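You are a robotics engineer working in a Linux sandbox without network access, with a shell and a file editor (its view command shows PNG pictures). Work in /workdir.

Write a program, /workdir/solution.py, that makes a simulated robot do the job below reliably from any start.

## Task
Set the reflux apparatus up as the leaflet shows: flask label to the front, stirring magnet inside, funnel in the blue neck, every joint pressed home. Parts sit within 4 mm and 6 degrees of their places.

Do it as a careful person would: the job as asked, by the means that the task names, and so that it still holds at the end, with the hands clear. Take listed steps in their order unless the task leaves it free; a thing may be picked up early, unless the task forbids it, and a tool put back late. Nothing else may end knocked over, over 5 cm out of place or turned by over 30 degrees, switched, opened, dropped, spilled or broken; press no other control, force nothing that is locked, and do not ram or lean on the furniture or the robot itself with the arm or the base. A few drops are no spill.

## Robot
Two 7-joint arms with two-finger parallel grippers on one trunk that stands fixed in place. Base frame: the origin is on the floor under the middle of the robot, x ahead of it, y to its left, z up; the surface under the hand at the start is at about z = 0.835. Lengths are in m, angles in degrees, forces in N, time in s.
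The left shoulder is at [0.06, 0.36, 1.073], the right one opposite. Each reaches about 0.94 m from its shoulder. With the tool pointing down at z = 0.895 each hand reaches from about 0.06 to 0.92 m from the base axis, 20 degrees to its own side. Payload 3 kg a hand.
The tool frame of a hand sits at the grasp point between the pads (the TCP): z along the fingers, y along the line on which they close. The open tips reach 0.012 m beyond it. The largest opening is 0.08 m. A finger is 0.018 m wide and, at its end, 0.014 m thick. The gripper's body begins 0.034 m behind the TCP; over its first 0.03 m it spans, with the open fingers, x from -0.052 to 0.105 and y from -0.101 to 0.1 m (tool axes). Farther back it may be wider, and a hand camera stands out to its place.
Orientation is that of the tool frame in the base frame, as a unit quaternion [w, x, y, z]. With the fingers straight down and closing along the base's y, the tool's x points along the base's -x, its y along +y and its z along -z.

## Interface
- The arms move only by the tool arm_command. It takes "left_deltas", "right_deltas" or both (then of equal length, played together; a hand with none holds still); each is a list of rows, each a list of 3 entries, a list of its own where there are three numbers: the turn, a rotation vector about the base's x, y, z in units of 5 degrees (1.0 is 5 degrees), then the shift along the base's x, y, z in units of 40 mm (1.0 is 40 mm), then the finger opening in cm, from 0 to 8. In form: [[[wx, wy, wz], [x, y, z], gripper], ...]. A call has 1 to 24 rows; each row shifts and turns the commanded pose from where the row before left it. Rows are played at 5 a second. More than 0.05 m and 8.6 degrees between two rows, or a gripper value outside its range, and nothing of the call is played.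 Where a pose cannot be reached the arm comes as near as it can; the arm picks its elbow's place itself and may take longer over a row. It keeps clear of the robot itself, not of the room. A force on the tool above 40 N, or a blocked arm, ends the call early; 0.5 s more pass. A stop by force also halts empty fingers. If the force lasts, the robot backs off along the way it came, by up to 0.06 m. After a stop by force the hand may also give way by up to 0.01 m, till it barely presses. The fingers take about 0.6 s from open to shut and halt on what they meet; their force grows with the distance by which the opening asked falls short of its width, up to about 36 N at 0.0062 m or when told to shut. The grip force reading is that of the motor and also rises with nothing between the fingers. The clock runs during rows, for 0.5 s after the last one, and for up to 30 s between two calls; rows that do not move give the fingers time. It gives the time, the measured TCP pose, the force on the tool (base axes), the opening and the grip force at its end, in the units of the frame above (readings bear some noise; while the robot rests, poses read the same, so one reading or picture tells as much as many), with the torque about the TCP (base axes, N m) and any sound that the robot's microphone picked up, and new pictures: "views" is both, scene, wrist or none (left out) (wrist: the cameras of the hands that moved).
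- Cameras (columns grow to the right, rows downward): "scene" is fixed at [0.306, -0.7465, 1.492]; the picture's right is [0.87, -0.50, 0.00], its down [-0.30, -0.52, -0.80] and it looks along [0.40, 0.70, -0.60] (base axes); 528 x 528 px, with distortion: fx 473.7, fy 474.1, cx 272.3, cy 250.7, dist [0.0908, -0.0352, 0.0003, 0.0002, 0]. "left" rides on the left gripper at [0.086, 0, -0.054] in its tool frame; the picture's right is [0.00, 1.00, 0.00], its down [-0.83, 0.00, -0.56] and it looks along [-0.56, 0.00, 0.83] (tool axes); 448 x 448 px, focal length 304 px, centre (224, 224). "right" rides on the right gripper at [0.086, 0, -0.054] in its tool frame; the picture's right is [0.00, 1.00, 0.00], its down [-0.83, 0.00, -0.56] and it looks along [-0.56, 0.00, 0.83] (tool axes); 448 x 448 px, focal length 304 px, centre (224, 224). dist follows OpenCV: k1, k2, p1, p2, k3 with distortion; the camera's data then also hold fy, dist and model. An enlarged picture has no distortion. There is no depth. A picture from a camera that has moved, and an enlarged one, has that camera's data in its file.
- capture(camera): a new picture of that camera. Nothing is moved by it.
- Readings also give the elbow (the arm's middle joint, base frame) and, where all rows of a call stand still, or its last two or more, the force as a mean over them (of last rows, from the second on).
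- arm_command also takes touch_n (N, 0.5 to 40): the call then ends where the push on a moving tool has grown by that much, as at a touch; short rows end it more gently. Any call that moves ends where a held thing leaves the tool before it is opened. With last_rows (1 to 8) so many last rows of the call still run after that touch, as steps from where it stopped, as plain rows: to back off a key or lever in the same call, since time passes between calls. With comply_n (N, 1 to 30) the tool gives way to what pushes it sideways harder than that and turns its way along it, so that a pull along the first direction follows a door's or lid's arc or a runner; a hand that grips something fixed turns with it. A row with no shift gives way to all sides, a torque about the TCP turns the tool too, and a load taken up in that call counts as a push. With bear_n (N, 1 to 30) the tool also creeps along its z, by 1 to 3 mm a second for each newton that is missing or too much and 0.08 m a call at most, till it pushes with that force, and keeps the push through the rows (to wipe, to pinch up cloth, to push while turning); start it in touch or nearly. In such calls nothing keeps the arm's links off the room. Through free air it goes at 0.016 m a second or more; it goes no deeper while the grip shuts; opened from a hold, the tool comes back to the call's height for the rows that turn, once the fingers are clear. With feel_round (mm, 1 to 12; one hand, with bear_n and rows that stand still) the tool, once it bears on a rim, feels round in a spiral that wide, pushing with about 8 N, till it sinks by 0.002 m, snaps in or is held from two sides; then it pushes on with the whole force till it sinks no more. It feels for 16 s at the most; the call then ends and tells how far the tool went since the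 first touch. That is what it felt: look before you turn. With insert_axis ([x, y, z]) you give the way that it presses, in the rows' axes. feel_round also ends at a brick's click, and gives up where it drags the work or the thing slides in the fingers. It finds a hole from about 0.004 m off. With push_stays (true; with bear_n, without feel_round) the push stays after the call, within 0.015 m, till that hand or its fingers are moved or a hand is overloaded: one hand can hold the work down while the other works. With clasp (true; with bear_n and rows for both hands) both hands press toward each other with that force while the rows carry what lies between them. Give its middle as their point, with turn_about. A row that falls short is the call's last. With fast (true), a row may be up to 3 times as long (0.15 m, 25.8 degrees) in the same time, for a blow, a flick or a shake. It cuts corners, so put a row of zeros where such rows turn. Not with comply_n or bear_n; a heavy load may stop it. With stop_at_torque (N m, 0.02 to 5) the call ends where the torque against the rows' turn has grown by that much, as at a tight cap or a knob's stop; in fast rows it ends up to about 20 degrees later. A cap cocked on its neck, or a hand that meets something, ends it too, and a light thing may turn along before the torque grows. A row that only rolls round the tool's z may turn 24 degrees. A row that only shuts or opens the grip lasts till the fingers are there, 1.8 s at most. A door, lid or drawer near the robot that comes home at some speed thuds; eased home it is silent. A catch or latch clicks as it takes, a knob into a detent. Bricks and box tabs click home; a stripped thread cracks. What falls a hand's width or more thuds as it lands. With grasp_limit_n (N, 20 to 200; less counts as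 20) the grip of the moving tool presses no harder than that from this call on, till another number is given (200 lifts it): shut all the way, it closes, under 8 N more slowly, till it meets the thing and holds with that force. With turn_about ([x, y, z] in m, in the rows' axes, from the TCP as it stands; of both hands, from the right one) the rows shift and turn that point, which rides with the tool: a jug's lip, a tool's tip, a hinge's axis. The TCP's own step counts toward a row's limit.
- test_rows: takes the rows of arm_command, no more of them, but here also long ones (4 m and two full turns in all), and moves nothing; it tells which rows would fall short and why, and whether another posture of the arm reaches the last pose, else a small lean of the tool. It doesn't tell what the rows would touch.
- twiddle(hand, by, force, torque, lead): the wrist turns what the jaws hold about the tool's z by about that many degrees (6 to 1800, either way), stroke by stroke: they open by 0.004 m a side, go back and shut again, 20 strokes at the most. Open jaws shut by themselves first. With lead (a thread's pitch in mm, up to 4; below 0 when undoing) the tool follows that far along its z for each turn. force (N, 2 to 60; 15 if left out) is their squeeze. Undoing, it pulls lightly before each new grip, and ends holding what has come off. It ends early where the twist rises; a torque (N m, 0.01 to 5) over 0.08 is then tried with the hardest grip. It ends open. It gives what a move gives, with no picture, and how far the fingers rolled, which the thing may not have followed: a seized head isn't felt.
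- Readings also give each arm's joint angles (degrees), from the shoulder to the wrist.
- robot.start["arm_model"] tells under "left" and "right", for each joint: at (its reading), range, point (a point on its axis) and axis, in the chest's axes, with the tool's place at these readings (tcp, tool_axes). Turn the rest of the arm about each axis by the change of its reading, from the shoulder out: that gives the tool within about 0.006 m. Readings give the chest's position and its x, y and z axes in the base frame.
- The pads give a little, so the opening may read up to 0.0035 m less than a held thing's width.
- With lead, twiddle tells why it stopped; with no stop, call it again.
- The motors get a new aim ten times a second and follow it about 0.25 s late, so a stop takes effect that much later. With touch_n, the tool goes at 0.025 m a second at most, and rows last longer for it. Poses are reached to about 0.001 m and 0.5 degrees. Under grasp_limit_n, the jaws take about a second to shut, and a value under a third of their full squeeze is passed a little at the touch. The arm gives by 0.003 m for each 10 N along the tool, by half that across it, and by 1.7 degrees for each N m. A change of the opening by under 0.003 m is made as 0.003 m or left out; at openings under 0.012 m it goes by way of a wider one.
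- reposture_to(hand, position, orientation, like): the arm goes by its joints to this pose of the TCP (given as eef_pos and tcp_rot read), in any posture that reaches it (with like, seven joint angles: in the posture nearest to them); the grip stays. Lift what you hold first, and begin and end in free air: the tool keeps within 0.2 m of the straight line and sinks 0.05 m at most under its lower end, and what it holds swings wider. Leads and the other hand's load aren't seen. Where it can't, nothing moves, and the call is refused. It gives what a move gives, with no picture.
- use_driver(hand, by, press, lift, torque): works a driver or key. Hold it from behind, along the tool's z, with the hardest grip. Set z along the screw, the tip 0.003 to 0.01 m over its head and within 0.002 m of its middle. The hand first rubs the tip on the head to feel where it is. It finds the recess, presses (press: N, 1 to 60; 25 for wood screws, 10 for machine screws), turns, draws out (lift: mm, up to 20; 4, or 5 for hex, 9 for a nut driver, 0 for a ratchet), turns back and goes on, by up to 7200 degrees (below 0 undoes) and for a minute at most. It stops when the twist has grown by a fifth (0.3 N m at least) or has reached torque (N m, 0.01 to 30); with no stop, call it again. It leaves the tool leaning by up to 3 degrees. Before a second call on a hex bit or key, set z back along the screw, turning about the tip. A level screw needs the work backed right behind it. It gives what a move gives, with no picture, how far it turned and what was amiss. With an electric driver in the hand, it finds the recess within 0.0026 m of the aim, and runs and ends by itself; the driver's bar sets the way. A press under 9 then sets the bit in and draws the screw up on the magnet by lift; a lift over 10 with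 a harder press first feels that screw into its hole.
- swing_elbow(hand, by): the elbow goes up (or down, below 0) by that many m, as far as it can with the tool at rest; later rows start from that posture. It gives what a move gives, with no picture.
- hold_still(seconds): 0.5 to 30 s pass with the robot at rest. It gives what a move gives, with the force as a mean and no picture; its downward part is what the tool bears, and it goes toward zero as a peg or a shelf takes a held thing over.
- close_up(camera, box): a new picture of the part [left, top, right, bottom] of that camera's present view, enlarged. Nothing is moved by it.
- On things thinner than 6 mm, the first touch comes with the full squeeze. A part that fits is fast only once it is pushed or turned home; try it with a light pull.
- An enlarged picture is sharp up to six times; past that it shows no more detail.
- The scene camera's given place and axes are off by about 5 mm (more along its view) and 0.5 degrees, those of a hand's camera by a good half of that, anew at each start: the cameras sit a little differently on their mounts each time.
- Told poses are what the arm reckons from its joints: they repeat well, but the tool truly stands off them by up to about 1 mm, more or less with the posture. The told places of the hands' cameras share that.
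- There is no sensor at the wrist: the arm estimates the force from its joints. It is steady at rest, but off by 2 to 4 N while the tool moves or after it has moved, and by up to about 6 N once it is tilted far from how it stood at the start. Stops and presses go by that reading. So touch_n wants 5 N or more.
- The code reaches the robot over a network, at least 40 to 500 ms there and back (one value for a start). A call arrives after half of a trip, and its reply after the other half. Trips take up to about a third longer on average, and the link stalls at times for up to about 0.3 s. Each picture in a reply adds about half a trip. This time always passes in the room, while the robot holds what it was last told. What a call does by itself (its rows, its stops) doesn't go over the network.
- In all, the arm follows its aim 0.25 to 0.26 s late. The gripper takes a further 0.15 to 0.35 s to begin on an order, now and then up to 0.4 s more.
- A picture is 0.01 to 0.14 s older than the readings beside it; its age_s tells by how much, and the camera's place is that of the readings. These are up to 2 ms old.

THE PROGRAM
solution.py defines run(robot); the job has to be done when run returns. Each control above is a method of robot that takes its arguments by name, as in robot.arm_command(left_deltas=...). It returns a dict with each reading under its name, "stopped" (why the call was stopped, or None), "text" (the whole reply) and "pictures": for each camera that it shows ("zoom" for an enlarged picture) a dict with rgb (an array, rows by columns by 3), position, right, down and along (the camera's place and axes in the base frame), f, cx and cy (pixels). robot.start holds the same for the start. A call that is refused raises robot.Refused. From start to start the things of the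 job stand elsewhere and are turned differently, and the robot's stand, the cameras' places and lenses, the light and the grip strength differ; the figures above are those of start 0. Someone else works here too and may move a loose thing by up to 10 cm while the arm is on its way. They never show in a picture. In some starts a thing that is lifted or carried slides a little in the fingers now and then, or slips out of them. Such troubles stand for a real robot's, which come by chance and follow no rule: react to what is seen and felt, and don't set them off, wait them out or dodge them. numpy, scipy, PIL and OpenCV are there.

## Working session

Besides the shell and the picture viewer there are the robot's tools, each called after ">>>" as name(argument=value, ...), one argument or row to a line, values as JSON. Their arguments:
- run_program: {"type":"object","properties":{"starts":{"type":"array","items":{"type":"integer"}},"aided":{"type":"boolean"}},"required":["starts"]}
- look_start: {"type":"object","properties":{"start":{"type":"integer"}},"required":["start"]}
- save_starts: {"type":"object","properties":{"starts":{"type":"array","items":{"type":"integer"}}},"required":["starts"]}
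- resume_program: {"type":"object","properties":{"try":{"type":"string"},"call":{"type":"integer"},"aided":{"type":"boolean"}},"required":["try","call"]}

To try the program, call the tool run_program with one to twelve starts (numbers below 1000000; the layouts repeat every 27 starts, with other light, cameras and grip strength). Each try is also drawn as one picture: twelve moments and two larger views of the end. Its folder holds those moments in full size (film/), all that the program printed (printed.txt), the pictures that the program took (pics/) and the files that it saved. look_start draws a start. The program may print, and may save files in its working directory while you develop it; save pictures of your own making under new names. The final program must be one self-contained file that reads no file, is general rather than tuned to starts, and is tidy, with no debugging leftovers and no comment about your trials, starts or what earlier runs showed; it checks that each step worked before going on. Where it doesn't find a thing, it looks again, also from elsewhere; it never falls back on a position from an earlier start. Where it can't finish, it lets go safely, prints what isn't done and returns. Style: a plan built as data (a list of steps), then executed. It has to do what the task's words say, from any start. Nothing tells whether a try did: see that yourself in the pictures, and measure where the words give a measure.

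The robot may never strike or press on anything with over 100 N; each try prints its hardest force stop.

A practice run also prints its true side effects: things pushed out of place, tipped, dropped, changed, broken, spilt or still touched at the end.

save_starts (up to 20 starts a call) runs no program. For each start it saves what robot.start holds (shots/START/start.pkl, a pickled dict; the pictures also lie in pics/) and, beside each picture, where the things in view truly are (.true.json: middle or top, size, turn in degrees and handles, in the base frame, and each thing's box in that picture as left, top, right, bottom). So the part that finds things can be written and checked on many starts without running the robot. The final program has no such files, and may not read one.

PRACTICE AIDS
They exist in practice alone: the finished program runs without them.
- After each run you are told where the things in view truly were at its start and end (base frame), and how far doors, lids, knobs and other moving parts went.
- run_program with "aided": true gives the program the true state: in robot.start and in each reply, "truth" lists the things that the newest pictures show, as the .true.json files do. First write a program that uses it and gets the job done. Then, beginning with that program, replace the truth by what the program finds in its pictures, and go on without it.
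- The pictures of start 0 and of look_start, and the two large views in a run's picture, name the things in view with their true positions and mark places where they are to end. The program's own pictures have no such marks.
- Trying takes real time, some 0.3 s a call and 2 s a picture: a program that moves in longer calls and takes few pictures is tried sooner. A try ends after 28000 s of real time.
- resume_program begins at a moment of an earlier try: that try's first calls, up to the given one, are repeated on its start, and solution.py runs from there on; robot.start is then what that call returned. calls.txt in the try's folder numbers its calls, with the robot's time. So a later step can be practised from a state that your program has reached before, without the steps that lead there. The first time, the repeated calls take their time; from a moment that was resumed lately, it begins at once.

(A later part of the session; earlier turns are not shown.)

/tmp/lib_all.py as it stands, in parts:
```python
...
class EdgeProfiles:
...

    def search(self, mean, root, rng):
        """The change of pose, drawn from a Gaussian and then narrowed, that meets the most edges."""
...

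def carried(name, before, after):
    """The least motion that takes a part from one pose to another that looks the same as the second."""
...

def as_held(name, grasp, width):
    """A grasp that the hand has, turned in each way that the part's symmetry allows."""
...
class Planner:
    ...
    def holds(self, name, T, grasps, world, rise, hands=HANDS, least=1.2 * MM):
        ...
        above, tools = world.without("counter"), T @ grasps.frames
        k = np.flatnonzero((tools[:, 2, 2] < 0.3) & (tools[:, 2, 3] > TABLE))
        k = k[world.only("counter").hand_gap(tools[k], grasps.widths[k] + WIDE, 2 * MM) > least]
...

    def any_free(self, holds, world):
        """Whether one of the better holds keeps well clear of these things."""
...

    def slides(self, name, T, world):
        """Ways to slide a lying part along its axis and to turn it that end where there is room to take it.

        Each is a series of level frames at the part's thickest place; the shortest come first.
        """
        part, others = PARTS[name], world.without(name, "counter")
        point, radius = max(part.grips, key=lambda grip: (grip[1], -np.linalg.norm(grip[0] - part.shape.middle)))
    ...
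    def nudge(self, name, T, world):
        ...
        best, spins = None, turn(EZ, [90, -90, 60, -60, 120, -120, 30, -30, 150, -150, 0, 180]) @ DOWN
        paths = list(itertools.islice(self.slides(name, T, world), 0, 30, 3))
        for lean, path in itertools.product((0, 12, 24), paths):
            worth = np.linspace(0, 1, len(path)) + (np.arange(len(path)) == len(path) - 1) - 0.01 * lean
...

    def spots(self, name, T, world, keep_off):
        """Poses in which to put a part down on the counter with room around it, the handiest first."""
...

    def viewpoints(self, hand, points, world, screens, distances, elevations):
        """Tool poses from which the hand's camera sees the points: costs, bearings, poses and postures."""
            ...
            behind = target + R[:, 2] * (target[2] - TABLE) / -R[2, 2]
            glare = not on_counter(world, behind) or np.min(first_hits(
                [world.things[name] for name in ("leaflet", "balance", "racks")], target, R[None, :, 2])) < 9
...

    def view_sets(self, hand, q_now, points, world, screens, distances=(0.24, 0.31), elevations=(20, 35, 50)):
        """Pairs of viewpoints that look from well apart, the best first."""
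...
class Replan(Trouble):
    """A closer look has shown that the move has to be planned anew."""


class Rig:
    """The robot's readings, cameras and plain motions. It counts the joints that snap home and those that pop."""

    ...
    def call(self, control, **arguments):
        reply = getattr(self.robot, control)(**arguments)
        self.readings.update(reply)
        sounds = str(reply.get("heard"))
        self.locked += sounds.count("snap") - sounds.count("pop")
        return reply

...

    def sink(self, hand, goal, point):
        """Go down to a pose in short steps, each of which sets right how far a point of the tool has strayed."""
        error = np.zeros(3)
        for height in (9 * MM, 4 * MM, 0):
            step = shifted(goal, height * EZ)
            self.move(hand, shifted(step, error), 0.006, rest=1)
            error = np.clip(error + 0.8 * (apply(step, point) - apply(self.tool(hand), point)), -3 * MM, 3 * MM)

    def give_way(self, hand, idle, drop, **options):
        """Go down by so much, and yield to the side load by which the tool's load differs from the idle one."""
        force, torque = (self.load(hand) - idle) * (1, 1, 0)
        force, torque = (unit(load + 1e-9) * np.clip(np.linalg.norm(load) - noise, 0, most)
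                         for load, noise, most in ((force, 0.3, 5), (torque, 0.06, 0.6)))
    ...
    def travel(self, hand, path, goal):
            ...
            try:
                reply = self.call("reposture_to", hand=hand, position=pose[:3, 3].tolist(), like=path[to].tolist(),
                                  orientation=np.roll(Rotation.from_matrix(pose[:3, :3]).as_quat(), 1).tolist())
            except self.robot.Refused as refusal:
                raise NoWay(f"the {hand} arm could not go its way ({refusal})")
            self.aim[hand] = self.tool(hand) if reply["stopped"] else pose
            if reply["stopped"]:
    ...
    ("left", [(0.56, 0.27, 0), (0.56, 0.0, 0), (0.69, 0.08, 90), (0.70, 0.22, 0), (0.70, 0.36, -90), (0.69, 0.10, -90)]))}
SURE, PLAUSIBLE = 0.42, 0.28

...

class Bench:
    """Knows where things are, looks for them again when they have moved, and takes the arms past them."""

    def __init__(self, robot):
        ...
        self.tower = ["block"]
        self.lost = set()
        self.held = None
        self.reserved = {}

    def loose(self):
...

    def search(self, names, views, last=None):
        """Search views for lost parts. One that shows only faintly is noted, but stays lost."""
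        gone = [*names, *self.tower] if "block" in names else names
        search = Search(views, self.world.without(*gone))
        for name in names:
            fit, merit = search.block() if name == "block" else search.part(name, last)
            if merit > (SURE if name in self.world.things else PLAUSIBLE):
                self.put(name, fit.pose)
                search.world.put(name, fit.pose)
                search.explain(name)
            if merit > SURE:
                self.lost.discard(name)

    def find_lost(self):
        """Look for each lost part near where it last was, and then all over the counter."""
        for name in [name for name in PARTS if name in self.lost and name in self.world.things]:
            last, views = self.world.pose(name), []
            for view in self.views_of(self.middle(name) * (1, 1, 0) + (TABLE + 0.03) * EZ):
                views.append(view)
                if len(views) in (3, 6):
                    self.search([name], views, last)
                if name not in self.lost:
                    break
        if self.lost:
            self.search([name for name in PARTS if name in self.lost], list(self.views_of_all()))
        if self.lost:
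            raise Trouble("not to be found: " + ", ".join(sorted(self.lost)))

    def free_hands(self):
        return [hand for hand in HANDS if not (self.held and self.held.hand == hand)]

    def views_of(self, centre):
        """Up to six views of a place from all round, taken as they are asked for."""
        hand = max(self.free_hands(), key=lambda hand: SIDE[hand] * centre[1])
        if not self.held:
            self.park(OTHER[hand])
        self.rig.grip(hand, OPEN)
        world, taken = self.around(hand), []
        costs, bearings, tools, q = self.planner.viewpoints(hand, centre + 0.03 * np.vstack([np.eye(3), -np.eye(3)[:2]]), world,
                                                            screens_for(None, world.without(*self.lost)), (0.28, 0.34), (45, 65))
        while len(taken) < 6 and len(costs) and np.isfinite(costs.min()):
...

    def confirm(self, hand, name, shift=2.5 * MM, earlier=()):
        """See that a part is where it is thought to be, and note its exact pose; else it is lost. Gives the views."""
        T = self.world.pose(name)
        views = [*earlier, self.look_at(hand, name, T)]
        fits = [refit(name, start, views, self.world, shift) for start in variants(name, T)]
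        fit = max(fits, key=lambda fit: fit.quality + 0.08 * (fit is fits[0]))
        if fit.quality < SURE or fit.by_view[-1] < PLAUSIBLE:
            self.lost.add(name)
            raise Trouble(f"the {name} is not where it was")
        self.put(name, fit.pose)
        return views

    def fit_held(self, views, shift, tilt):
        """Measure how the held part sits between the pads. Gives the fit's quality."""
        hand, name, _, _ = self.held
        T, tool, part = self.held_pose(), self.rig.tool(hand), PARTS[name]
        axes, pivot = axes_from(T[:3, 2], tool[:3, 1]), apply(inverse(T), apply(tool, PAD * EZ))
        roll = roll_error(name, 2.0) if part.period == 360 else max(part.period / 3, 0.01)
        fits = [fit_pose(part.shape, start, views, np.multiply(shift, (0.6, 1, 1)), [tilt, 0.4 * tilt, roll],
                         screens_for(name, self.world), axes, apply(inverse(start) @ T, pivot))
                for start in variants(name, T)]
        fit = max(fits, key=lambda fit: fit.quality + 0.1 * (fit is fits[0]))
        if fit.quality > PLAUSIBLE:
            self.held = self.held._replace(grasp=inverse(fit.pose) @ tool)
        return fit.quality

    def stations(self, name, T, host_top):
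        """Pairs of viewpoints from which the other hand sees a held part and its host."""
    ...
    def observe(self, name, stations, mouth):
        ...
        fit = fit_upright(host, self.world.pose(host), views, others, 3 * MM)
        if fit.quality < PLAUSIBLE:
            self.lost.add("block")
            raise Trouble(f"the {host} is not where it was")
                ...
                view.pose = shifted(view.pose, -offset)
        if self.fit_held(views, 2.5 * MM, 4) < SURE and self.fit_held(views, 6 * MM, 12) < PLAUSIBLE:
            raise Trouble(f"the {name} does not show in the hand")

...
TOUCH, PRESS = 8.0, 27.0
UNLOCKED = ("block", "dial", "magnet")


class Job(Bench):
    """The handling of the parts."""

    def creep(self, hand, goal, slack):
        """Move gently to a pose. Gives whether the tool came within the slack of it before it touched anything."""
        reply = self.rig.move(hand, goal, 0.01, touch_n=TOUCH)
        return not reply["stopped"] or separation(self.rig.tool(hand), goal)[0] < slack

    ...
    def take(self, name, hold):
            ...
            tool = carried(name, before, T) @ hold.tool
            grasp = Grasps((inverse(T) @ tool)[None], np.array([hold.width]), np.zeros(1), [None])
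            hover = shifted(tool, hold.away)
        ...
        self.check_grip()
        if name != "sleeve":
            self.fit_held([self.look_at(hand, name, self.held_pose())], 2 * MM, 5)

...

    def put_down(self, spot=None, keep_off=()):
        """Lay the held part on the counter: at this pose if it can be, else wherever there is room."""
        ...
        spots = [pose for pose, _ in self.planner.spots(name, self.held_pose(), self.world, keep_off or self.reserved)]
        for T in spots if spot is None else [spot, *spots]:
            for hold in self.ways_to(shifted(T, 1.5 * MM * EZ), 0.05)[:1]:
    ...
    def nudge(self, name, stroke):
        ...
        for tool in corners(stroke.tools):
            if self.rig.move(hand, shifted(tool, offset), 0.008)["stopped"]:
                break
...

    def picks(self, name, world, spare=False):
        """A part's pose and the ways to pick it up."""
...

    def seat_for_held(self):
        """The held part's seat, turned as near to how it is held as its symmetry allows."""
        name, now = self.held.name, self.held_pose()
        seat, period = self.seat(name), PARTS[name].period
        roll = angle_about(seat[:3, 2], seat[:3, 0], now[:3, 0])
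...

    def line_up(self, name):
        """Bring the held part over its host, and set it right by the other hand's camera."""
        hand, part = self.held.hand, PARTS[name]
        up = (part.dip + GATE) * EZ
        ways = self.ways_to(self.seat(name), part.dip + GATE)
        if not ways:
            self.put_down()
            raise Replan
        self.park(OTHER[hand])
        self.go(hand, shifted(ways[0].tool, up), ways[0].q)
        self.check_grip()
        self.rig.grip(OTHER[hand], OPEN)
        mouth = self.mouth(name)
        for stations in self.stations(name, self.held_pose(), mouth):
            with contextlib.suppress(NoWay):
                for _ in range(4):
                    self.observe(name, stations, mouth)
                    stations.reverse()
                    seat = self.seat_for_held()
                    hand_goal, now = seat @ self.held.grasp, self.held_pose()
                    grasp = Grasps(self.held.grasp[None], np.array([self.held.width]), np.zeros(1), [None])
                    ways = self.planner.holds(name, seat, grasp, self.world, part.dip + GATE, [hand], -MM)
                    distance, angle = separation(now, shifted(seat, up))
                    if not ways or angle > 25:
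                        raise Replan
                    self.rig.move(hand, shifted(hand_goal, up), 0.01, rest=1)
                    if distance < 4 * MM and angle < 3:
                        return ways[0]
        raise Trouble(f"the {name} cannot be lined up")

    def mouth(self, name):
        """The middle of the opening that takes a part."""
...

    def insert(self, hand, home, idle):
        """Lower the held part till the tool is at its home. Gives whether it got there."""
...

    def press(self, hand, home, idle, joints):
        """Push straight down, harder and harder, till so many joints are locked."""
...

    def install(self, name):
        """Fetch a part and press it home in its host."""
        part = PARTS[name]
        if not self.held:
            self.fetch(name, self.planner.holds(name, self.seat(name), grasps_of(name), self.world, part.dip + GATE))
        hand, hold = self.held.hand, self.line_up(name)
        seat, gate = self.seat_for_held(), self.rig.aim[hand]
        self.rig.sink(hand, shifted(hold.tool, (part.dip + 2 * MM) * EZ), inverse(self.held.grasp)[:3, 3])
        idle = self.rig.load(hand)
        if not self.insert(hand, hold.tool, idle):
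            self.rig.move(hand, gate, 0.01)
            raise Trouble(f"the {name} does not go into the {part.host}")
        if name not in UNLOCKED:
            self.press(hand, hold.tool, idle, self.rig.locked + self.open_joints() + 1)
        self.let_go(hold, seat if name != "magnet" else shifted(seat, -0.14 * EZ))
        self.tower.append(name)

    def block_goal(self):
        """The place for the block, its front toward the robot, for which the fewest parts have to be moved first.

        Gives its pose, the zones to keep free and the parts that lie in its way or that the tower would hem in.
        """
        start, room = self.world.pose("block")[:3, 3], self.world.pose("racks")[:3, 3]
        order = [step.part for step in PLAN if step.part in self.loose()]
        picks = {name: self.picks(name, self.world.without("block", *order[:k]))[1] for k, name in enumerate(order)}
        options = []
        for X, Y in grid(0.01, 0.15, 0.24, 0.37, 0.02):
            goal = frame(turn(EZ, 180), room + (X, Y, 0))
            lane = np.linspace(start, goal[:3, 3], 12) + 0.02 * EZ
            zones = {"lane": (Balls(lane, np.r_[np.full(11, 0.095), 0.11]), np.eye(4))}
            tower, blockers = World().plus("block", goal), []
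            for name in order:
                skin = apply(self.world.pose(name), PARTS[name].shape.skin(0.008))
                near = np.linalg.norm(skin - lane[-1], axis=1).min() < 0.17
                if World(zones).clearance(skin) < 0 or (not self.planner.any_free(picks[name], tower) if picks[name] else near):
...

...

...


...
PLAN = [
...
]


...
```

```bash
cd /workdir && cat > /tmp/e.py <<'E'
exec(open('/workdir/tools/ed.py').read())
# ---- rig
sub('src/h_rig.py','''        reply = getattr(self.robot, control)(**arguments)
''','''        try:
            reply = getattr(self.robot, control)(**arguments)
        except self.robot.Refused as refusal:
            raise NoWay(f"{control} was refused ({refusal})") from refusal
''')
between('src/h_rig.py','''            try:
                reply = self.call("reposture_to"''','''            self.aim[hand] = self.tool(hand) if''','''            reply = self.call("reposture_to", hand=hand, position=pose[:3, 3].tolist(), like=path[to].tolist(),
                              orientation=np.roll(Rotation.from_matrix(pose[:3, :3]).as_quat(), 1).tolist())
''')
between('src/h_rig.py','    def sink(','    def give_way','''    def sink(self, hand, goal, point):
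        """Go down to a pose in short steps, each of which sets right how far a point of the tool has strayed."""
        lead = np.zeros(3)
        for height in np.multiply((8, 4, 0, 3, 0, 3, 0), MM):
            step = shifted(goal, height * EZ)
            self.move(hand, shifted(step, lead), 0.006, rest=1)
            error = (apply(step, point) - apply(self.tool(hand), point)) * (1, 1, 0)
            if height == 0 and np.linalg.norm(error) < 0.5 * MM:
                return
            lead = np.clip(lead + 0.8 * error, -3 * MM, 3 * MM)

''')
# ---- planner
sub('src/g_plan.py','(tools[:, 2, 3] > TABLE))','(tools[:, 2, 3] > TABLE) & ((tools @ MOUNT)[:, 2, 3] > TABLE + 0.03))')
between('src/g_plan.py','    def slides(','        part, others = PARTS','''    def slides(self, name, T, world):
        """Ways to slide a lying part along its axis and to turn it that end where there is room to take it.

        Each is a series of level frames at the part's thickest place; the shortest come first.
        """
''')
sub('src/g_plan.py','''        paths = list(itertools.islice(self.slides(name, T, world), 0, 30, 3))
''','''        paths = (path for path in itertools.islice(self.slides(name, T, world), 0, 150, 3)
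                 if self.picks(name, path[-1] @ inverse(path[0]) @ T, world))
        paths = list(itertools.islice(paths, 8))
''')
sub('src/g_plan.py','''    def any_free(''','''    def picks(self, name, T, world, grasps=None):
        """The ways to pick a part up from a pose."""
        T = upright_roll(name, T)
        foot = apply(T, PARTS[name].shape.skin(0.008))[:, 2].min()
        rise = 0.035 + max(TABLE + 0.05 - foot, 0) * (0.4 if abs(T[2, 2]) < 0.7 else 1)
        return self.holds(name, T, grasps or grasps_of(name), world, rise)

    def any_free(''')
between('src/g_plan.py','    def spots(','    def viewpoints','''    def spots(self, name, T, world, hands):
        """Poses in which to put a part down on the counter with room around it, the handiest first."""
        part, room = PARTS[name], world.pose("racks")[:3, 3]
        turns = (turn(EZ, np.arange(0, 360, 30))[:, None] @ resting_turns(name, T)).reshape(-1, 3, 3)
        skin = part.shape.skin(0.008)
        heights = room[2] - (turns @ part.shape.skin(0.003).T)[:, 2].min(1)
        places = room[:2] + grid(-0.04, 0.33, -0.17, 0.7, 0.03)
        others = world.without(name, "counter")
        places = places[others.clearance(np.c_[places, np.full(len(places), TABLE + 0.012)][:, None], cap=0.05) > 0.03]
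        origins = np.c_[-(turns @ (part.shape.middle * EZ))[:, :2], heights]
        poses = frame(turns, np.c_[places, np.zeros(len(places))][:, None] + origins).reshape(-1, 4, 4)
        points = apply(poses, skin[::1 + len(skin) // 120])
        gap = others.clearance(points, cap=0.06)
        inside = edge_gap(world, points).min(1)
        middles = apply(poses, part.shape.middle)
        reach = np.min([np.linalg.norm((middles - self.arms[hand].shoulder)[:, :2], axis=1) for hand in hands], 0)
        cost = (ramp(gap, 0.06, 0.015) + ramp(inside, 0.06, 0.02) + 1.5 * ramp(reach, 0.66, 0.86)
                + 0.1 * self.rng.random(len(poses)))
        uses, picked = collections.Counter(), []
        for k in np.argsort(cost):
            if gap[k] > 0.015 and inside[k] > 0.02 and uses[k % len(turns)] < 4 and all(
                    np.linalg.norm(middles[k] - middles[j]) > 0.08 for j in picked if (j - k) % len(turns) == 0):
                uses[k % len(turns)] += 1
                picked.append(k)
        return [(poses[k], cost[k]) for k in picked]

    def relay(self, name, T, picks, seats, world, future, zones):
        """A hold and a spot to put the part down at, from where it can best go on to one of the seats in the future."""
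        def alike(holds):
            return chosen(grasps_of(name, holds[0].key[0]), {hold.key for hold in holds})
        best, found = (np.inf, None, None), 0
        hands = {hold.hand for hold in picks}
        for pose, cost in self.spots(name, T, world.joined(zones), hands) if picks else ():
            if cost > best[0] or found >= 5:
                break
            first = best_pair(picks, self.holds(name, shifted(pose, 1.5 * MM * EZ), alike(picks), world, 0.05, hands))
            if first:
                second = seats and best_pair(self.picks(name, pose, future, alike(seats)), seats)
                found += bool(second)
                cost += sum(hold.cost for hold in first) + (sum(hold.cost for hold in second) if second else 20)
                best = min(best, (cost, first[0], pose), key=lambda option: option[0])
        return best

''')
sub('src/g_plan.py','''def carried(''','''def resting_turns(name, T):
    """The orientations, but for their heading, in which a part that is at a pose may be left on the counter."""
    lying = axes_from(turn(EY, PARTS[name].lying[-1]) @ EZ, EZ)
    roll = angle_about(T[:3, 2], axes_from(T[:3, 2], EZ)[:, 0], T[:3, 0])
    if name in ("funnel", "condenser"):
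        rolls = [np.sign(roll) * np.clip(abs(roll), 75, 105)] if abs(T[2, 2]) < 0.35 else [90, -90]
    else:
        rolls = [{"stopper": 22.5, "flask": roll}.get(name, 0)]
    return np.array([*(lying @ turn(EZ, rolls)), *[np.eye(3)] * (name in ("flask", "sleeve"))])


def carried(''')
sub('src/g_plan.py','''            glare = not on_counter(world, behind) or''','''            glare = elevation < 10 or not on_counter(world, behind) or''')
sub('src/g_plan.py','elevations=(20, 35, 50)):','elevations=(5, 20, 35, 50)):')
# ---- bench
sub('src/i_bench.py','SURE, PLAUSIBLE = 0.42, 0.28','SURE, PLAUSIBLE, FAINT = 0.42, 0.28, 0.21')
sub('src/i_bench.py','''        self.lost = set()
        self.held = None
        self.reserved = {}
''','''        self.lost = set()
        self.held = None
''')
between('src/i_bench.py','    def search(','    def free_hands','''    def search(self, names, views, last=None):
        """Search views for lost parts. One that shows only faintly stays lost till it shows so again in that place."""
        search = Search(views, self.world.without(*names, *(self.tower if "block" in names else ())))
        for name in names:
            fit, merit = search.block() if name == "block" else search.part(name, last)
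            again = name in self.world.things and alike(PARTS[name], fit.pose, self.world.pose(name), 6 * MM)
            if merit > SURE or (again and merit > FAINT and fit.quality > SURE):
                self.lost.discard(name)
            if name not in self.lost or (merit > FAINT and name not in self.world.things):
                self.put(name, fit.pose)
                search.world.put(name, fit.pose)
                search.explain(name)

    def search_nearby(self):
        """Look for each lost part round the place where it last was."""
        for name in [name for name in PARTS if name in self.lost and name in self.world.things]:
            last, views = self.world.pose(name), []
            for view in self.views_of(self.middle(name) * (1, 1, 0) + (TABLE + 0.03) * EZ):
                views.append(view)
                if len(views) in (3, 6):
                    self.search([name], views, last)
                if name not in self.lost:
                    break

    def find_lost(self):
        """Look for the lost parts nearby, and then all over the counter. What is not found is struck off."""
        self.search_nearby()
        if self.lost:
            self.world = self.world.without(*(self.lost - {"block"}))
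            self.search([name for name in PARTS if name in self.lost], list(self.views_of_all()))
            self.search_nearby()
            self.world, self.lost = self.world.without(*(self.lost - {"block"})), self.lost & {"block"}

    def find(self, name):
        """Make sure that the block and a part are known."""
        self.lost |= {name, "block"} - set(self.world.things) - {self.held and self.held.name}
        self.find_lost()
        if self.lost or not (self.held or name in self.world.things):
            raise Trouble(f"the {'block' if self.lost else name} is not to be found")

''')
between('src/i_bench.py','    def confirm(','    def stations','''    def confirm(self, hand, name, shift=2.5 * MM, earlier=()):
        """See that a part is where it is thought to be, and note its exact pose; else it is lost. Gives the views."""
        T = self.world.pose(name)
        views = [*earlier, self.look_at(hand, name, T)]
        fit = best_fit(name, T, lambda start, wide: refit(name, start, views, self.world, shift + 4 * MM * wide))
        if fit.quality < FAINT or fit.by_view[-1] < FAINT:
            self.lost.add(name)
            raise Trouble(f"the {name} is not where it was")
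        if fit.quality > PLAUSIBLE:
            self.put(name, fit.pose)
        return views

    def fit_held(self, views):
        """Measure how the held part sits between the pads. Gives the fit's quality."""
        hand, name, _, _ = self.held
        T, tool, part = self.held_pose(), self.rig.tool(hand), PARTS[name]
        axes, pivot = axes_from(T[:3, 2], tool[:3, 1]), apply(tool, PAD * EZ)
        roll = roll_error(name, 2.0) if part.period == 360 else max(part.period / 3, 0.01)
        fit = best_fit(name, T, lambda start, wide: fit_pose(
            part.shape, start, views, np.multiply((1.4, 2.3, 2.3), (1 + 1.5 * wide) * MM), [4.5 + 8 * wide, 1.7 + wide, roll],
            screens_for(name, self.world), axes, apply(inverse(start), pivot)))
        if fit.quality > PLAUSIBLE:
            self.held = self.held._replace(grasp=inverse(fit.pose) @ tool)
        return fit.quality

''')
sub('src/i_bench.py','''        if self.fit_held(views, 2.5 * MM, 4) < SURE and self.fit_held(views, 6 * MM, 12) < PLAUSIBLE:
            raise Trouble(f"the {name} does not show in the hand")''','''        return self.fit_held(views) > PLAUSIBLE''')
sub('src/i_bench.py','''        if fit.quality < PLAUSIBLE:
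            self.lost.add("block")''','''        if fit.quality < FAINT:
            self.lost.add("block")''')
sub('src/i_bench.py','''

class Bench:''','''

def best_fit(name, T, fit_from):
    """The best fit from a pose or its look-alikes; where that is not sure, a wider search has its say."""
    fits = [fit_from(start, False) for start in variants(name, T)]
    if max(fit.quality for fit in fits) < SURE + 0.1:
        fits += [fit_from(start, True) for start in variants(name, T)]
    return max(fits, key=lambda fit: fit.quality + 0.08 * (fit is fits[0]))


class Bench:''')
# ---- job
sub('src/j_job.py','''UNLOCKED = ("block", "dial", "magnet")
''','''UNLOCKED = ("block", "dial", "magnet")
SOFT = ("sleeve", "bung")
HOPS = np.vstack([np.zeros(3), turn(EZ, [0, 180, 60, 240, 120, 300]) @ EX * 1.2 * MM])
''')
sub('src/j_job.py','''    """The handling of the parts."""
''','''    """The handling of the parts."""

    def __init__(self, robot):
        super().__init__(robot)
        self.site = None
''')
sub('src/j_job.py','''        if name != "sleeve":
            self.fit_held([self.look_at(hand, name, self.held_pose())], 2 * MM, 5)''','''        if name not in SOFT:
            self.fit_held([self.look_at(hand, name, self.held_pose())])''')
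between('src/j_job.py','    def put_down(','        for T in spots if','''    def put_down(self, spot=None, zones=()):
        """Lay the held part on the counter: at this pose if it can be, else wherever there is room."""
        hand, name = self.held.hand, self.held.name
        self.park(OTHER[hand])
        spots = [pose for pose, _ in self.planner.spots(name, self.held_pose(), self.world.joined(dict(zones)), [hand])]
''')
sub('src/j_job.py','''            if self.rig.move(hand, shifted(tool, offset), 0.008)["stopped"]:''','''            if self.rig.move(hand, shifted(tool, offset), 0.008, touch_n=15)["stopped"]:''')
between('src/j_job.py','    def picks(','    def seat_for_held','''    def future(self, name):
        """The world as it will be when it is a part's turn."""
        world = self.world.plus("block", self.world.pose("block") if self.site is None else self.site)
        for other in itertools.takewhile(lambda part: part != name, ORDER):
            if other not in self.tower:
                world.put(other, seat_in(world, other))
        return world

    def fetch(self, name, aside=False, zones=(), waiting=()):
        """Take a part in a grasp that suits its seat, or just move it aside, to a free spot outside of the zones.

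        A part that the fingers cannot get at is slid into the open, or its neighbours are moved away.
        """
        for _ in range(10):
            with contextlib.suppress(Replan):
                T, future = upright_roll(name, self.world.pose(name)), self.future(name)
                seats = self.planner.holds(name, seat_in(future, name), grasps_of(name), future, PARTS[name].dip + GATE)
                picks = self.planner.picks(name, T, self.world)
                pair = None if aside else best_pair(picks, seats)
                if pair and pair[0].cost + pair[1].cost < 2.6:
                    return self.take(name, pair[0])
                if not picks and abs(T[2, 2]) < 0.7 and name not in ("flask", "dial"):
                    stroke = self.planner.nudge(name, T, self.world)
                    if stroke and stroke.worth > 1:
                        self.nudge(name, stroke)
                        continue
                picks = picks or self.planner.picks(name, T, self.world, grasps_of(name, True))
                cost, hold, spot = self.planner.relay(name, T, picks, seats, self.world, future, dict(zones))
                if pair and pair[0].cost + pair[1].cost < cost + 1.5:
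                    return self.take(name, pair[0])
                if hold is None:
                    self.make_room(name, zones, waiting)
                    continue
                self.take(name, hold)
                self.put_down(spot, zones)
                if aside:
                    return
        raise Trouble(f"the {name} cannot be taken in a fitting grasp")

    def make_room(self, name, zones, waiting):
        """Move the neighbour that hems a part in most, or else slide the part as far as it goes."""
        top = self.middle(name) + np.outer([0, 0.05, 0.1], EZ)
        gaps = {other: self.world.only(other).clearance(top, np.array([0.03, 0.08, 0.08]), 0.1)
                for other in self.loose() if other not in (name, *waiting)}
        if gaps and min(gaps.values()) < 0.05 and len(waiting) < 2:
            zones = {**dict(zones), "round the " + name: (Balls(top[:1], np.array([0.12])), np.eye(4))}
            return self.fetch(min(gaps, key=gaps.get), True, zones, (*waiting, name))
        stroke = self.planner.nudge(name, self.world.pose(name), self.world)
        if stroke is None:
            raise Trouble(f"the fingers cannot get at the {name}")
        self.nudge(name, stroke)

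''')
sub('src/j_job.py','self.seat(name)','seat_in(self.world, name)',0)
sub('src/j_job.py','''

class Job(Bench):''','''

def seat_in(world, name):
    """Where a part belongs; for the magnet, where it is let go."""
    front = world.pose("block" if name in ("flask", "dial") else "flask")[:3, 0]
    return frame(axes_from(EZ, front) @ turn(EX, 90 * (name == "magnet")),
                 apply(world.pose(PARTS[name].host), PARTS[name].seat[:3, 3]))


class Job(Bench):''')
between('src/j_job.py','    def line_up(','    def mouth','''    def line_up(self, name):
        """Bring the held part over its host, and set it right by the other hand's camera. Gives its hold at the seat."""
        hand, rise = self.held.hand, PARTS[name].dip + GATE
        ways = self.ways_to(seat_in(self.world, name), rise)
        if not ways:
            self.put_down()
            raise Replan
        hold = ways[0]
        self.park(OTHER[hand])
        self.go(hand, shifted(hold.tool, rise * EZ), hold.q)
        self.check_grip()
        self.rig.grip(OTHER[hand], OPEN)
        for stations in self.stations(name, self.held_pose(), self.mouth(name)):
            with contextlib.suppress(NoWay):
                for _ in range(4):
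                    if not self.observe(name, stations, self.mouth(name)):
                        break
                    stations.reverse()
                    seat = self.seat_for_held()
                    ways = self.planner.holds(name, seat, only(self.held.grasp, self.held.width), self.world, rise, [hand], -MM)
                    distance, angle = separation(self.held_pose(), shifted(seat, rise * EZ))
                    if not ways or angle > 25:
                        raise Replan
                    hold = ways[0]
                    self.rig.move(hand, shifted(hold.tool, rise * EZ), 0.01, rest=1)
                    if distance < 4 * MM and angle < 3:
                        return hold
        return hold

''')
sub('src/j_job.py','grasp = Grasps((inverse(T) @ tool)[None], np.array([hold.width]), np.zeros(1), [None])','grasp = only(inverse(T) @ tool, hold.width)')
sub('src/g_plan.py','''def as_held(''','''def only(grasp, width):
    return Grasps(grasp[None], np.array([width]), np.zeros(1), [None])


def as_held(''')
between('src/j_job.py','    def insert(','    def press(','''    def insert(self, hold):
        """Find the mouth with the held part's tip, and lower it to its seat. Gives the load that the tool bears idle."""
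        hand, name = self.held.hand, self.held.name
        gate, dip = self.rig.aim[hand], PARTS[name].dip
        for hop in HOPS:
            self.rig.sink(hand, shifted(hold.tool, hop + (dip + 2 * MM) * EZ), inverse(self.held.grasp)[:3, 3])
            idle, stalls = self.rig.load(hand), 0
            for _ in range(12):
                left = self.rig.tool(hand)[2, 3] - hold.tool[2, 3]
                if left < 2.5 * MM or stalls > 2 * (left < dip - 3 * MM):
                    break
                drop = left - MM if left < 0.012 else min(left - 6 * MM, 0.04)
                stalls += bool(self.rig.give_way(hand, idle, drop, touch_n=TOUCH)["stopped"])
                self.check_grip()
            if left < 4.5 * MM:
                return idle
            if left < dip - 3 * MM:
                break
        self.rig.move(hand, gate, 0.01)
        raise Trouble(f"the {name} does not go into the {PARTS[name].host}")

''')
between('src/j_job.py','    def install(','    def block_goal','''    def install(self, name):
        """Fetch a part and press it home in its host."""
        if not self.held:
            self.fetch(name)
        hand, hold = self.held.hand, self.line_up(name)
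        idle = self.insert(hold)
        if name not in UNLOCKED:
            self.press(hand, hold.tool, idle, self.rig.locked + self.open_joints() + 1)
        self.let_go(hold, shifted(self.seat_for_held(), -0.14 * EZ * (name == "magnet")))
        self.tower.append(name)

    def secure(self):
        """While a joint is open, take hold of the topmost part over each neck and press it again."""
        for name in ("thermometer", "stopper", "bung") * 2:
            if self.open_joints() <= 0:
                return
            T = self.world.pose(name)
            for hold in self.planner.holds(name, T, grasps_of(name), self.world, 0)[:1]:
                hand = hold.hand
                self.park(OTHER[hand])
                self.rig.grip(hand, hold.opening)
                self.go(hand, shifted(hold.tool, hold.away), hold.q)
                if self.creep(hand, shifted(hold.tool, 8 * MM * EZ), 0):
                    self.rig.sink(hand, hold.tool, np.zeros(3))
                    idle = self.rig.load(hand)
                    self.rig.grip(hand, 0, grasp_limit_n=200)
                    self.press(hand, hold.tool, idle, self.rig.locked + self.open_joints())
                    self.rig.grip(hand, hold.opening)
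                self.rig.move(hand, shifted(hold.tool, hold.away), 0.01)

''')
sub('src/j_job.py','''        order = [step.part for step in PLAN if step.part in self.loose()]
        picks = {name: self.picks(name, self.world.without("block", *order[:k]))[1] for k, name in enumerate(order)}
''','''        order = [name for name in ORDER if name in self.loose()]
        picks = {name: self.planner.picks(name, self.world.pose(name), self.world.without("block", *order[:k]))
                 for k, name in enumerate(order)}
''')
between('src/j_job.py','''            tower, blockers = World()''','''            tight =''','''            tower, blockers = World().plus("block", goal), []
            for name in ORDER:
                if name in picks:
                    skin = apply(self.world.pose(name), PARTS[name].shape.skin(0.008))
                    roomy = np.linalg.norm(skin - lane[-1], axis=1).min() > 0.17
                    if World(zones).clearance(skin) < 0 or not (self.planner.any_free(picks[name], tower) if picks[name] else roomy):
                        blockers.append(name)
                tower.put(name, seat_in(tower, name))
''')
sub('src/j_job.py','''            zones["tower"] = (Balls(lane[-1:], np.array([0.18])), np.eye(4))
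''','')
between('src/j_job.py','''        goal, zones, blockers = self.block_goal()''','''    def drag''','''        self.site, zones, blockers = self.block_goal()
        for blocker in blockers:
            self.fetch(blocker, True, zones)
        for _ in range(6):
            distance, angle = separation(self.world.pose(name), self.site)
            if distance < 0.02 and angle < 2.5:
                self.site = None
                return
            with contextlib.suppress(Replan):
                self.drag(name, self.planner.haul(self.world.pose(name), self.site, self.world))
        raise Trouble("the block does not come to its place")

''')
between('src/j_job.py','    def attempt(','Step = coll','''    def attempt(self, step):
        """Carry a step out, starting over after each trouble. Gives the last trouble if it was not done."""
        for _ in range(8):
            try:
                self.check_grip()
                if self.held and self.held.name != step.part:
                    self.put_down()
                if step.part:
                    self.find(step.part)
                return step.action(self, *filter(None, [step.part]))
            except Trouble as trouble:
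                last = trouble
        return last

    def withdraw(self):
        """Put down what is held, and take the hands away."""
        with contextlib.suppress(Trouble):
            self.check_grip()
            if self.held:
                self.put_down()
        if self.held:
            hand = self.held.hand
            self.creep(hand, shifted(self.rig.aim[hand], (TABLE - self.rig.aim[hand][2, 3]) * EZ), 0)
            self.rig.grip(hand, self.held.width + WIDE)
            self.rig.move(hand, backed(self.rig.aim[hand], HOVER), 0.01)
            self.held = None
        for hand in HANDS:
            with contextlib.suppress(Trouble):
                self.park(hand)


''')
between('src/j_job.py','''    Step("bung into''',None,'''    Step("bung into the drying tube", Job.install, "bung"),
    Step("every joint pressed home", Job.secure, None),
]
ORDER = [step.part for step in PLAN if step.action is Job.install]


def run(robot):
    job = Job(robot)
    for k, step in enumerate(PLAN):
        trouble = job.attempt(step)
        if trouble:
            print(f"Not done, because {trouble}: " + "; ".join(step.text for step in PLAN[k:]))
            break
    job.withdraw()
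''')
sub('src/h_rig.py','''    """A closer look has shown that the move has to be planned anew."""
''','''    """A closer look has shown that the move has to be planned anew."""

    def __str__(self):
        return "the plan no longer fits"
''')
# ---- tail
sub('exp/tail.py',"def _fh(r,st,j,views,shift,tilt):","def _fh(r,st,j,views):")
between('exp/tail.py',"_wrap(Job,'insert'","_wrap(Rig,'give_way'","""_wrap(Job,'insert',lambda r,st,j,h:_log('  inserted',_state(j,h.hand)))
_wrap(Rig,'sink',lambda r,st,rig,h,*a:_log('  sunk',_state(_S['job'],h),'w%.1f'%(rig.width(h)*1e3)))
def _tinit(self,*a):
    Exception.__init__(self,*a);_log('!!',type(self).__name__,str(self)[:150])
Trouble.__init__=_tinit
for _n in ('take','nudge','put_down','line_up','drag','make_room'): _wrap(Job,_n,None,lambda j,*a:_save(j,_S.get('k',0),'sub'))
def _dump(tag,j,views,**k):
    os.makedirs('dump',exist_ok=True)
    pickle.dump(dict(k,poses={n:T for n,(s,T) in j.world.things.items()},held=j.held and tuple(j.held),tools={h:j.rig.tool(h) for h in HANDS},widths={h:j.rig.width(h) for h in HANDS},truth=j.rig.readings.get('truth'),
        views=[(v.rgb,v.pose,v.f,v.centre,v.tcp,v.told_axes) for v in views]),open('dump/%04d_%s.pkl'%(_S['calls'],tag.replace(' ','_')),'wb'))
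_wrap(Bench,'fit_held',None,lambda j,views:_dump('held_'+j.held.name,j,views))
_NAME={'block':'heating block','magnet':'stirring magnet','dial':'dial thermometer','flask':'three-neck flask','adaptor':'thermometer adaptor','sleeve':'rubber sleeve','thermometer':'stem thermometer','funnel':'dropping funnel','stopper':'funnel stopper','condenser':'coil condenser','drying tube':'drying tube','bung':'vented bung'}
def _err(name,T):
    t=[t for t in _S['job'].rig.readings.get('truth') or [] if t['name']==_NAME[name]]
    return 'err%s'%_mm(apply(T,PARTS[name].shape.middle*EZ if name=='flask' else PARTS[name].shape.middle)-t[0]['centre']).round().astype(int) if t else ''
""")
sub('exp/tail.py',"def _save(j,k):","def _save(j,k,tag='ck'):")
sub('exp/tail.py',"open('ck_%d.pkl'%_S['calls'],'wb')","open('%s_%d.pkl'%(tag,_S['calls']),'wb')")
sub('exp/tail.py',"_save(j,[s.text for s in _PLAN].index(step.text))","_S['k']=[s.text for s in _PLAN].index(step.text);_save(j,_S['k'])")
sub('exp/tail.py',"reserved={n:(b.centres,b.radii) for n,(b,T) in j.reserved.items()},","site=j.site,")
sub('exp/tail.py',";j.reserved={n:(Balls(*b),np.eye(4)) for n,b in c.get('reserved',{}).items()}",";j.site=c.get('site')")
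sub('tools/ck.py',";j.reserved={n:(Balls(*b),np.eye(4)) for n,b in c.get('reserved',{}).items()}",";j.site=c.get('site')")
sub('exp/tail.py',"r.pose@frame(p=PARTS[name].shape.middle)));","r.pose@frame(p=PARTS[name].shape.middle)),_err(name,r.pose));")
sub('exp/tail.py',"'w%.1f'%(j.rig.width(j.held.hand)*1e3));_overlay","'w%.1f'%(j.rig.width(j.held.hand)*1e3),_err(j.held.name,T));_overlay")
sub('exp/tail.py',"'%.0f'%heading(T[:3,0]))","'%.0f'%heading(T[:3,0]),_err(name,T))")
E
python3 /tmp/e.py && cat > /tmp/a.py <<'E'
exec(open('/workdir/tools/ck.py').read())
class Done(Exception): pass
def show(tag):
    def f(j,n,h):
        print(' ',tag,n,hd(h) if tag=='take' else (h.hand,h.worth,len(h.tools)),'%.0fs'%(time.time()-t0));raise Done
    return f
Job.take=show('take');Job.nudge=show('nudge')
rl=Planner.relay
def rel(*a):
    r=rl(*a);print('  relay',a[1],round(r[0],2),r[2] is not None and r[2][:3,3]);return r
Planner.relay=rel
for ck,n in (('018_start9/ck_752.pkl','condenser'),('018_start2/ck_142.pkl','dial'),('018_start11/ck_172.pkl','dial'),('018_start9/ck_628.pkl','stopper'),('016*/ck_691.pkl','stopper')):
    j=job(ck);print(ck,n);t0=time.time()
    try: j.fetch(n)
    except Done: pass
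    except Trouble as e: print('  ',e,'%.0fs'%(time.time()-t0))
E
OMP_NUM_THREADS=1 python3 -W ignore /tmp/a.py; python3 -m pyflakes /tmp/lib_all.py 2>&1 | head
```

```text
018_start9/ck_752.pkl condenser
  relay condenser 2.84 [ 0.585 -0.054  0.85 ]
  take condenser right tilt16 cost0.53 key(False, 178, np.float64(75.0)) open40 3s
018_start2/ck_142.pkl dial
  relay dial inf False
  relay thermometer 1.62 [ 0.616 -0.096  0.847]
  take thermometer left tilt89 cost0.32 key(False, 34, 0) open26 7s
018_start11/ck_172.pkl dial
  take dial left tilt62 cost0.16 key(False, 12, 0) open52 1s
018_start9/ck_628.pkl stopper
  nudge stopper ('right', np.float64(1.9989572876799688), 6) 6s
016*/ck_691.pkl stopper
  relay stopper inf False
  relay condenser 1.22 [0.748 0.098 0.85 ]
  take condenser left tilt21 cost0.28 key(True, 57, np.float64(75.0)) open42 16s
python3.13: No module named pyflakes
```

```bash
cd /workdir && ls && wc -l src/* && python3 tools/build.py exp/tail.py && ls resume.txt 2>/dev/null
```

```text
exp
pics
resume.txt
runs
shots
solution.py
src
start0
tools
   290 src/a_geom.py
   207 src/b_parts.py
   265 src/c_fit.py
   416 src/d_find.py
   122 src/e_arm.py
   101 src/f_world.py
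   407 src/g_plan.py
   157 src/h_rig.py
   237 src/i_bench.py
   425 src/j_job.py
  2627 total
2724 lines
resume.txt
```

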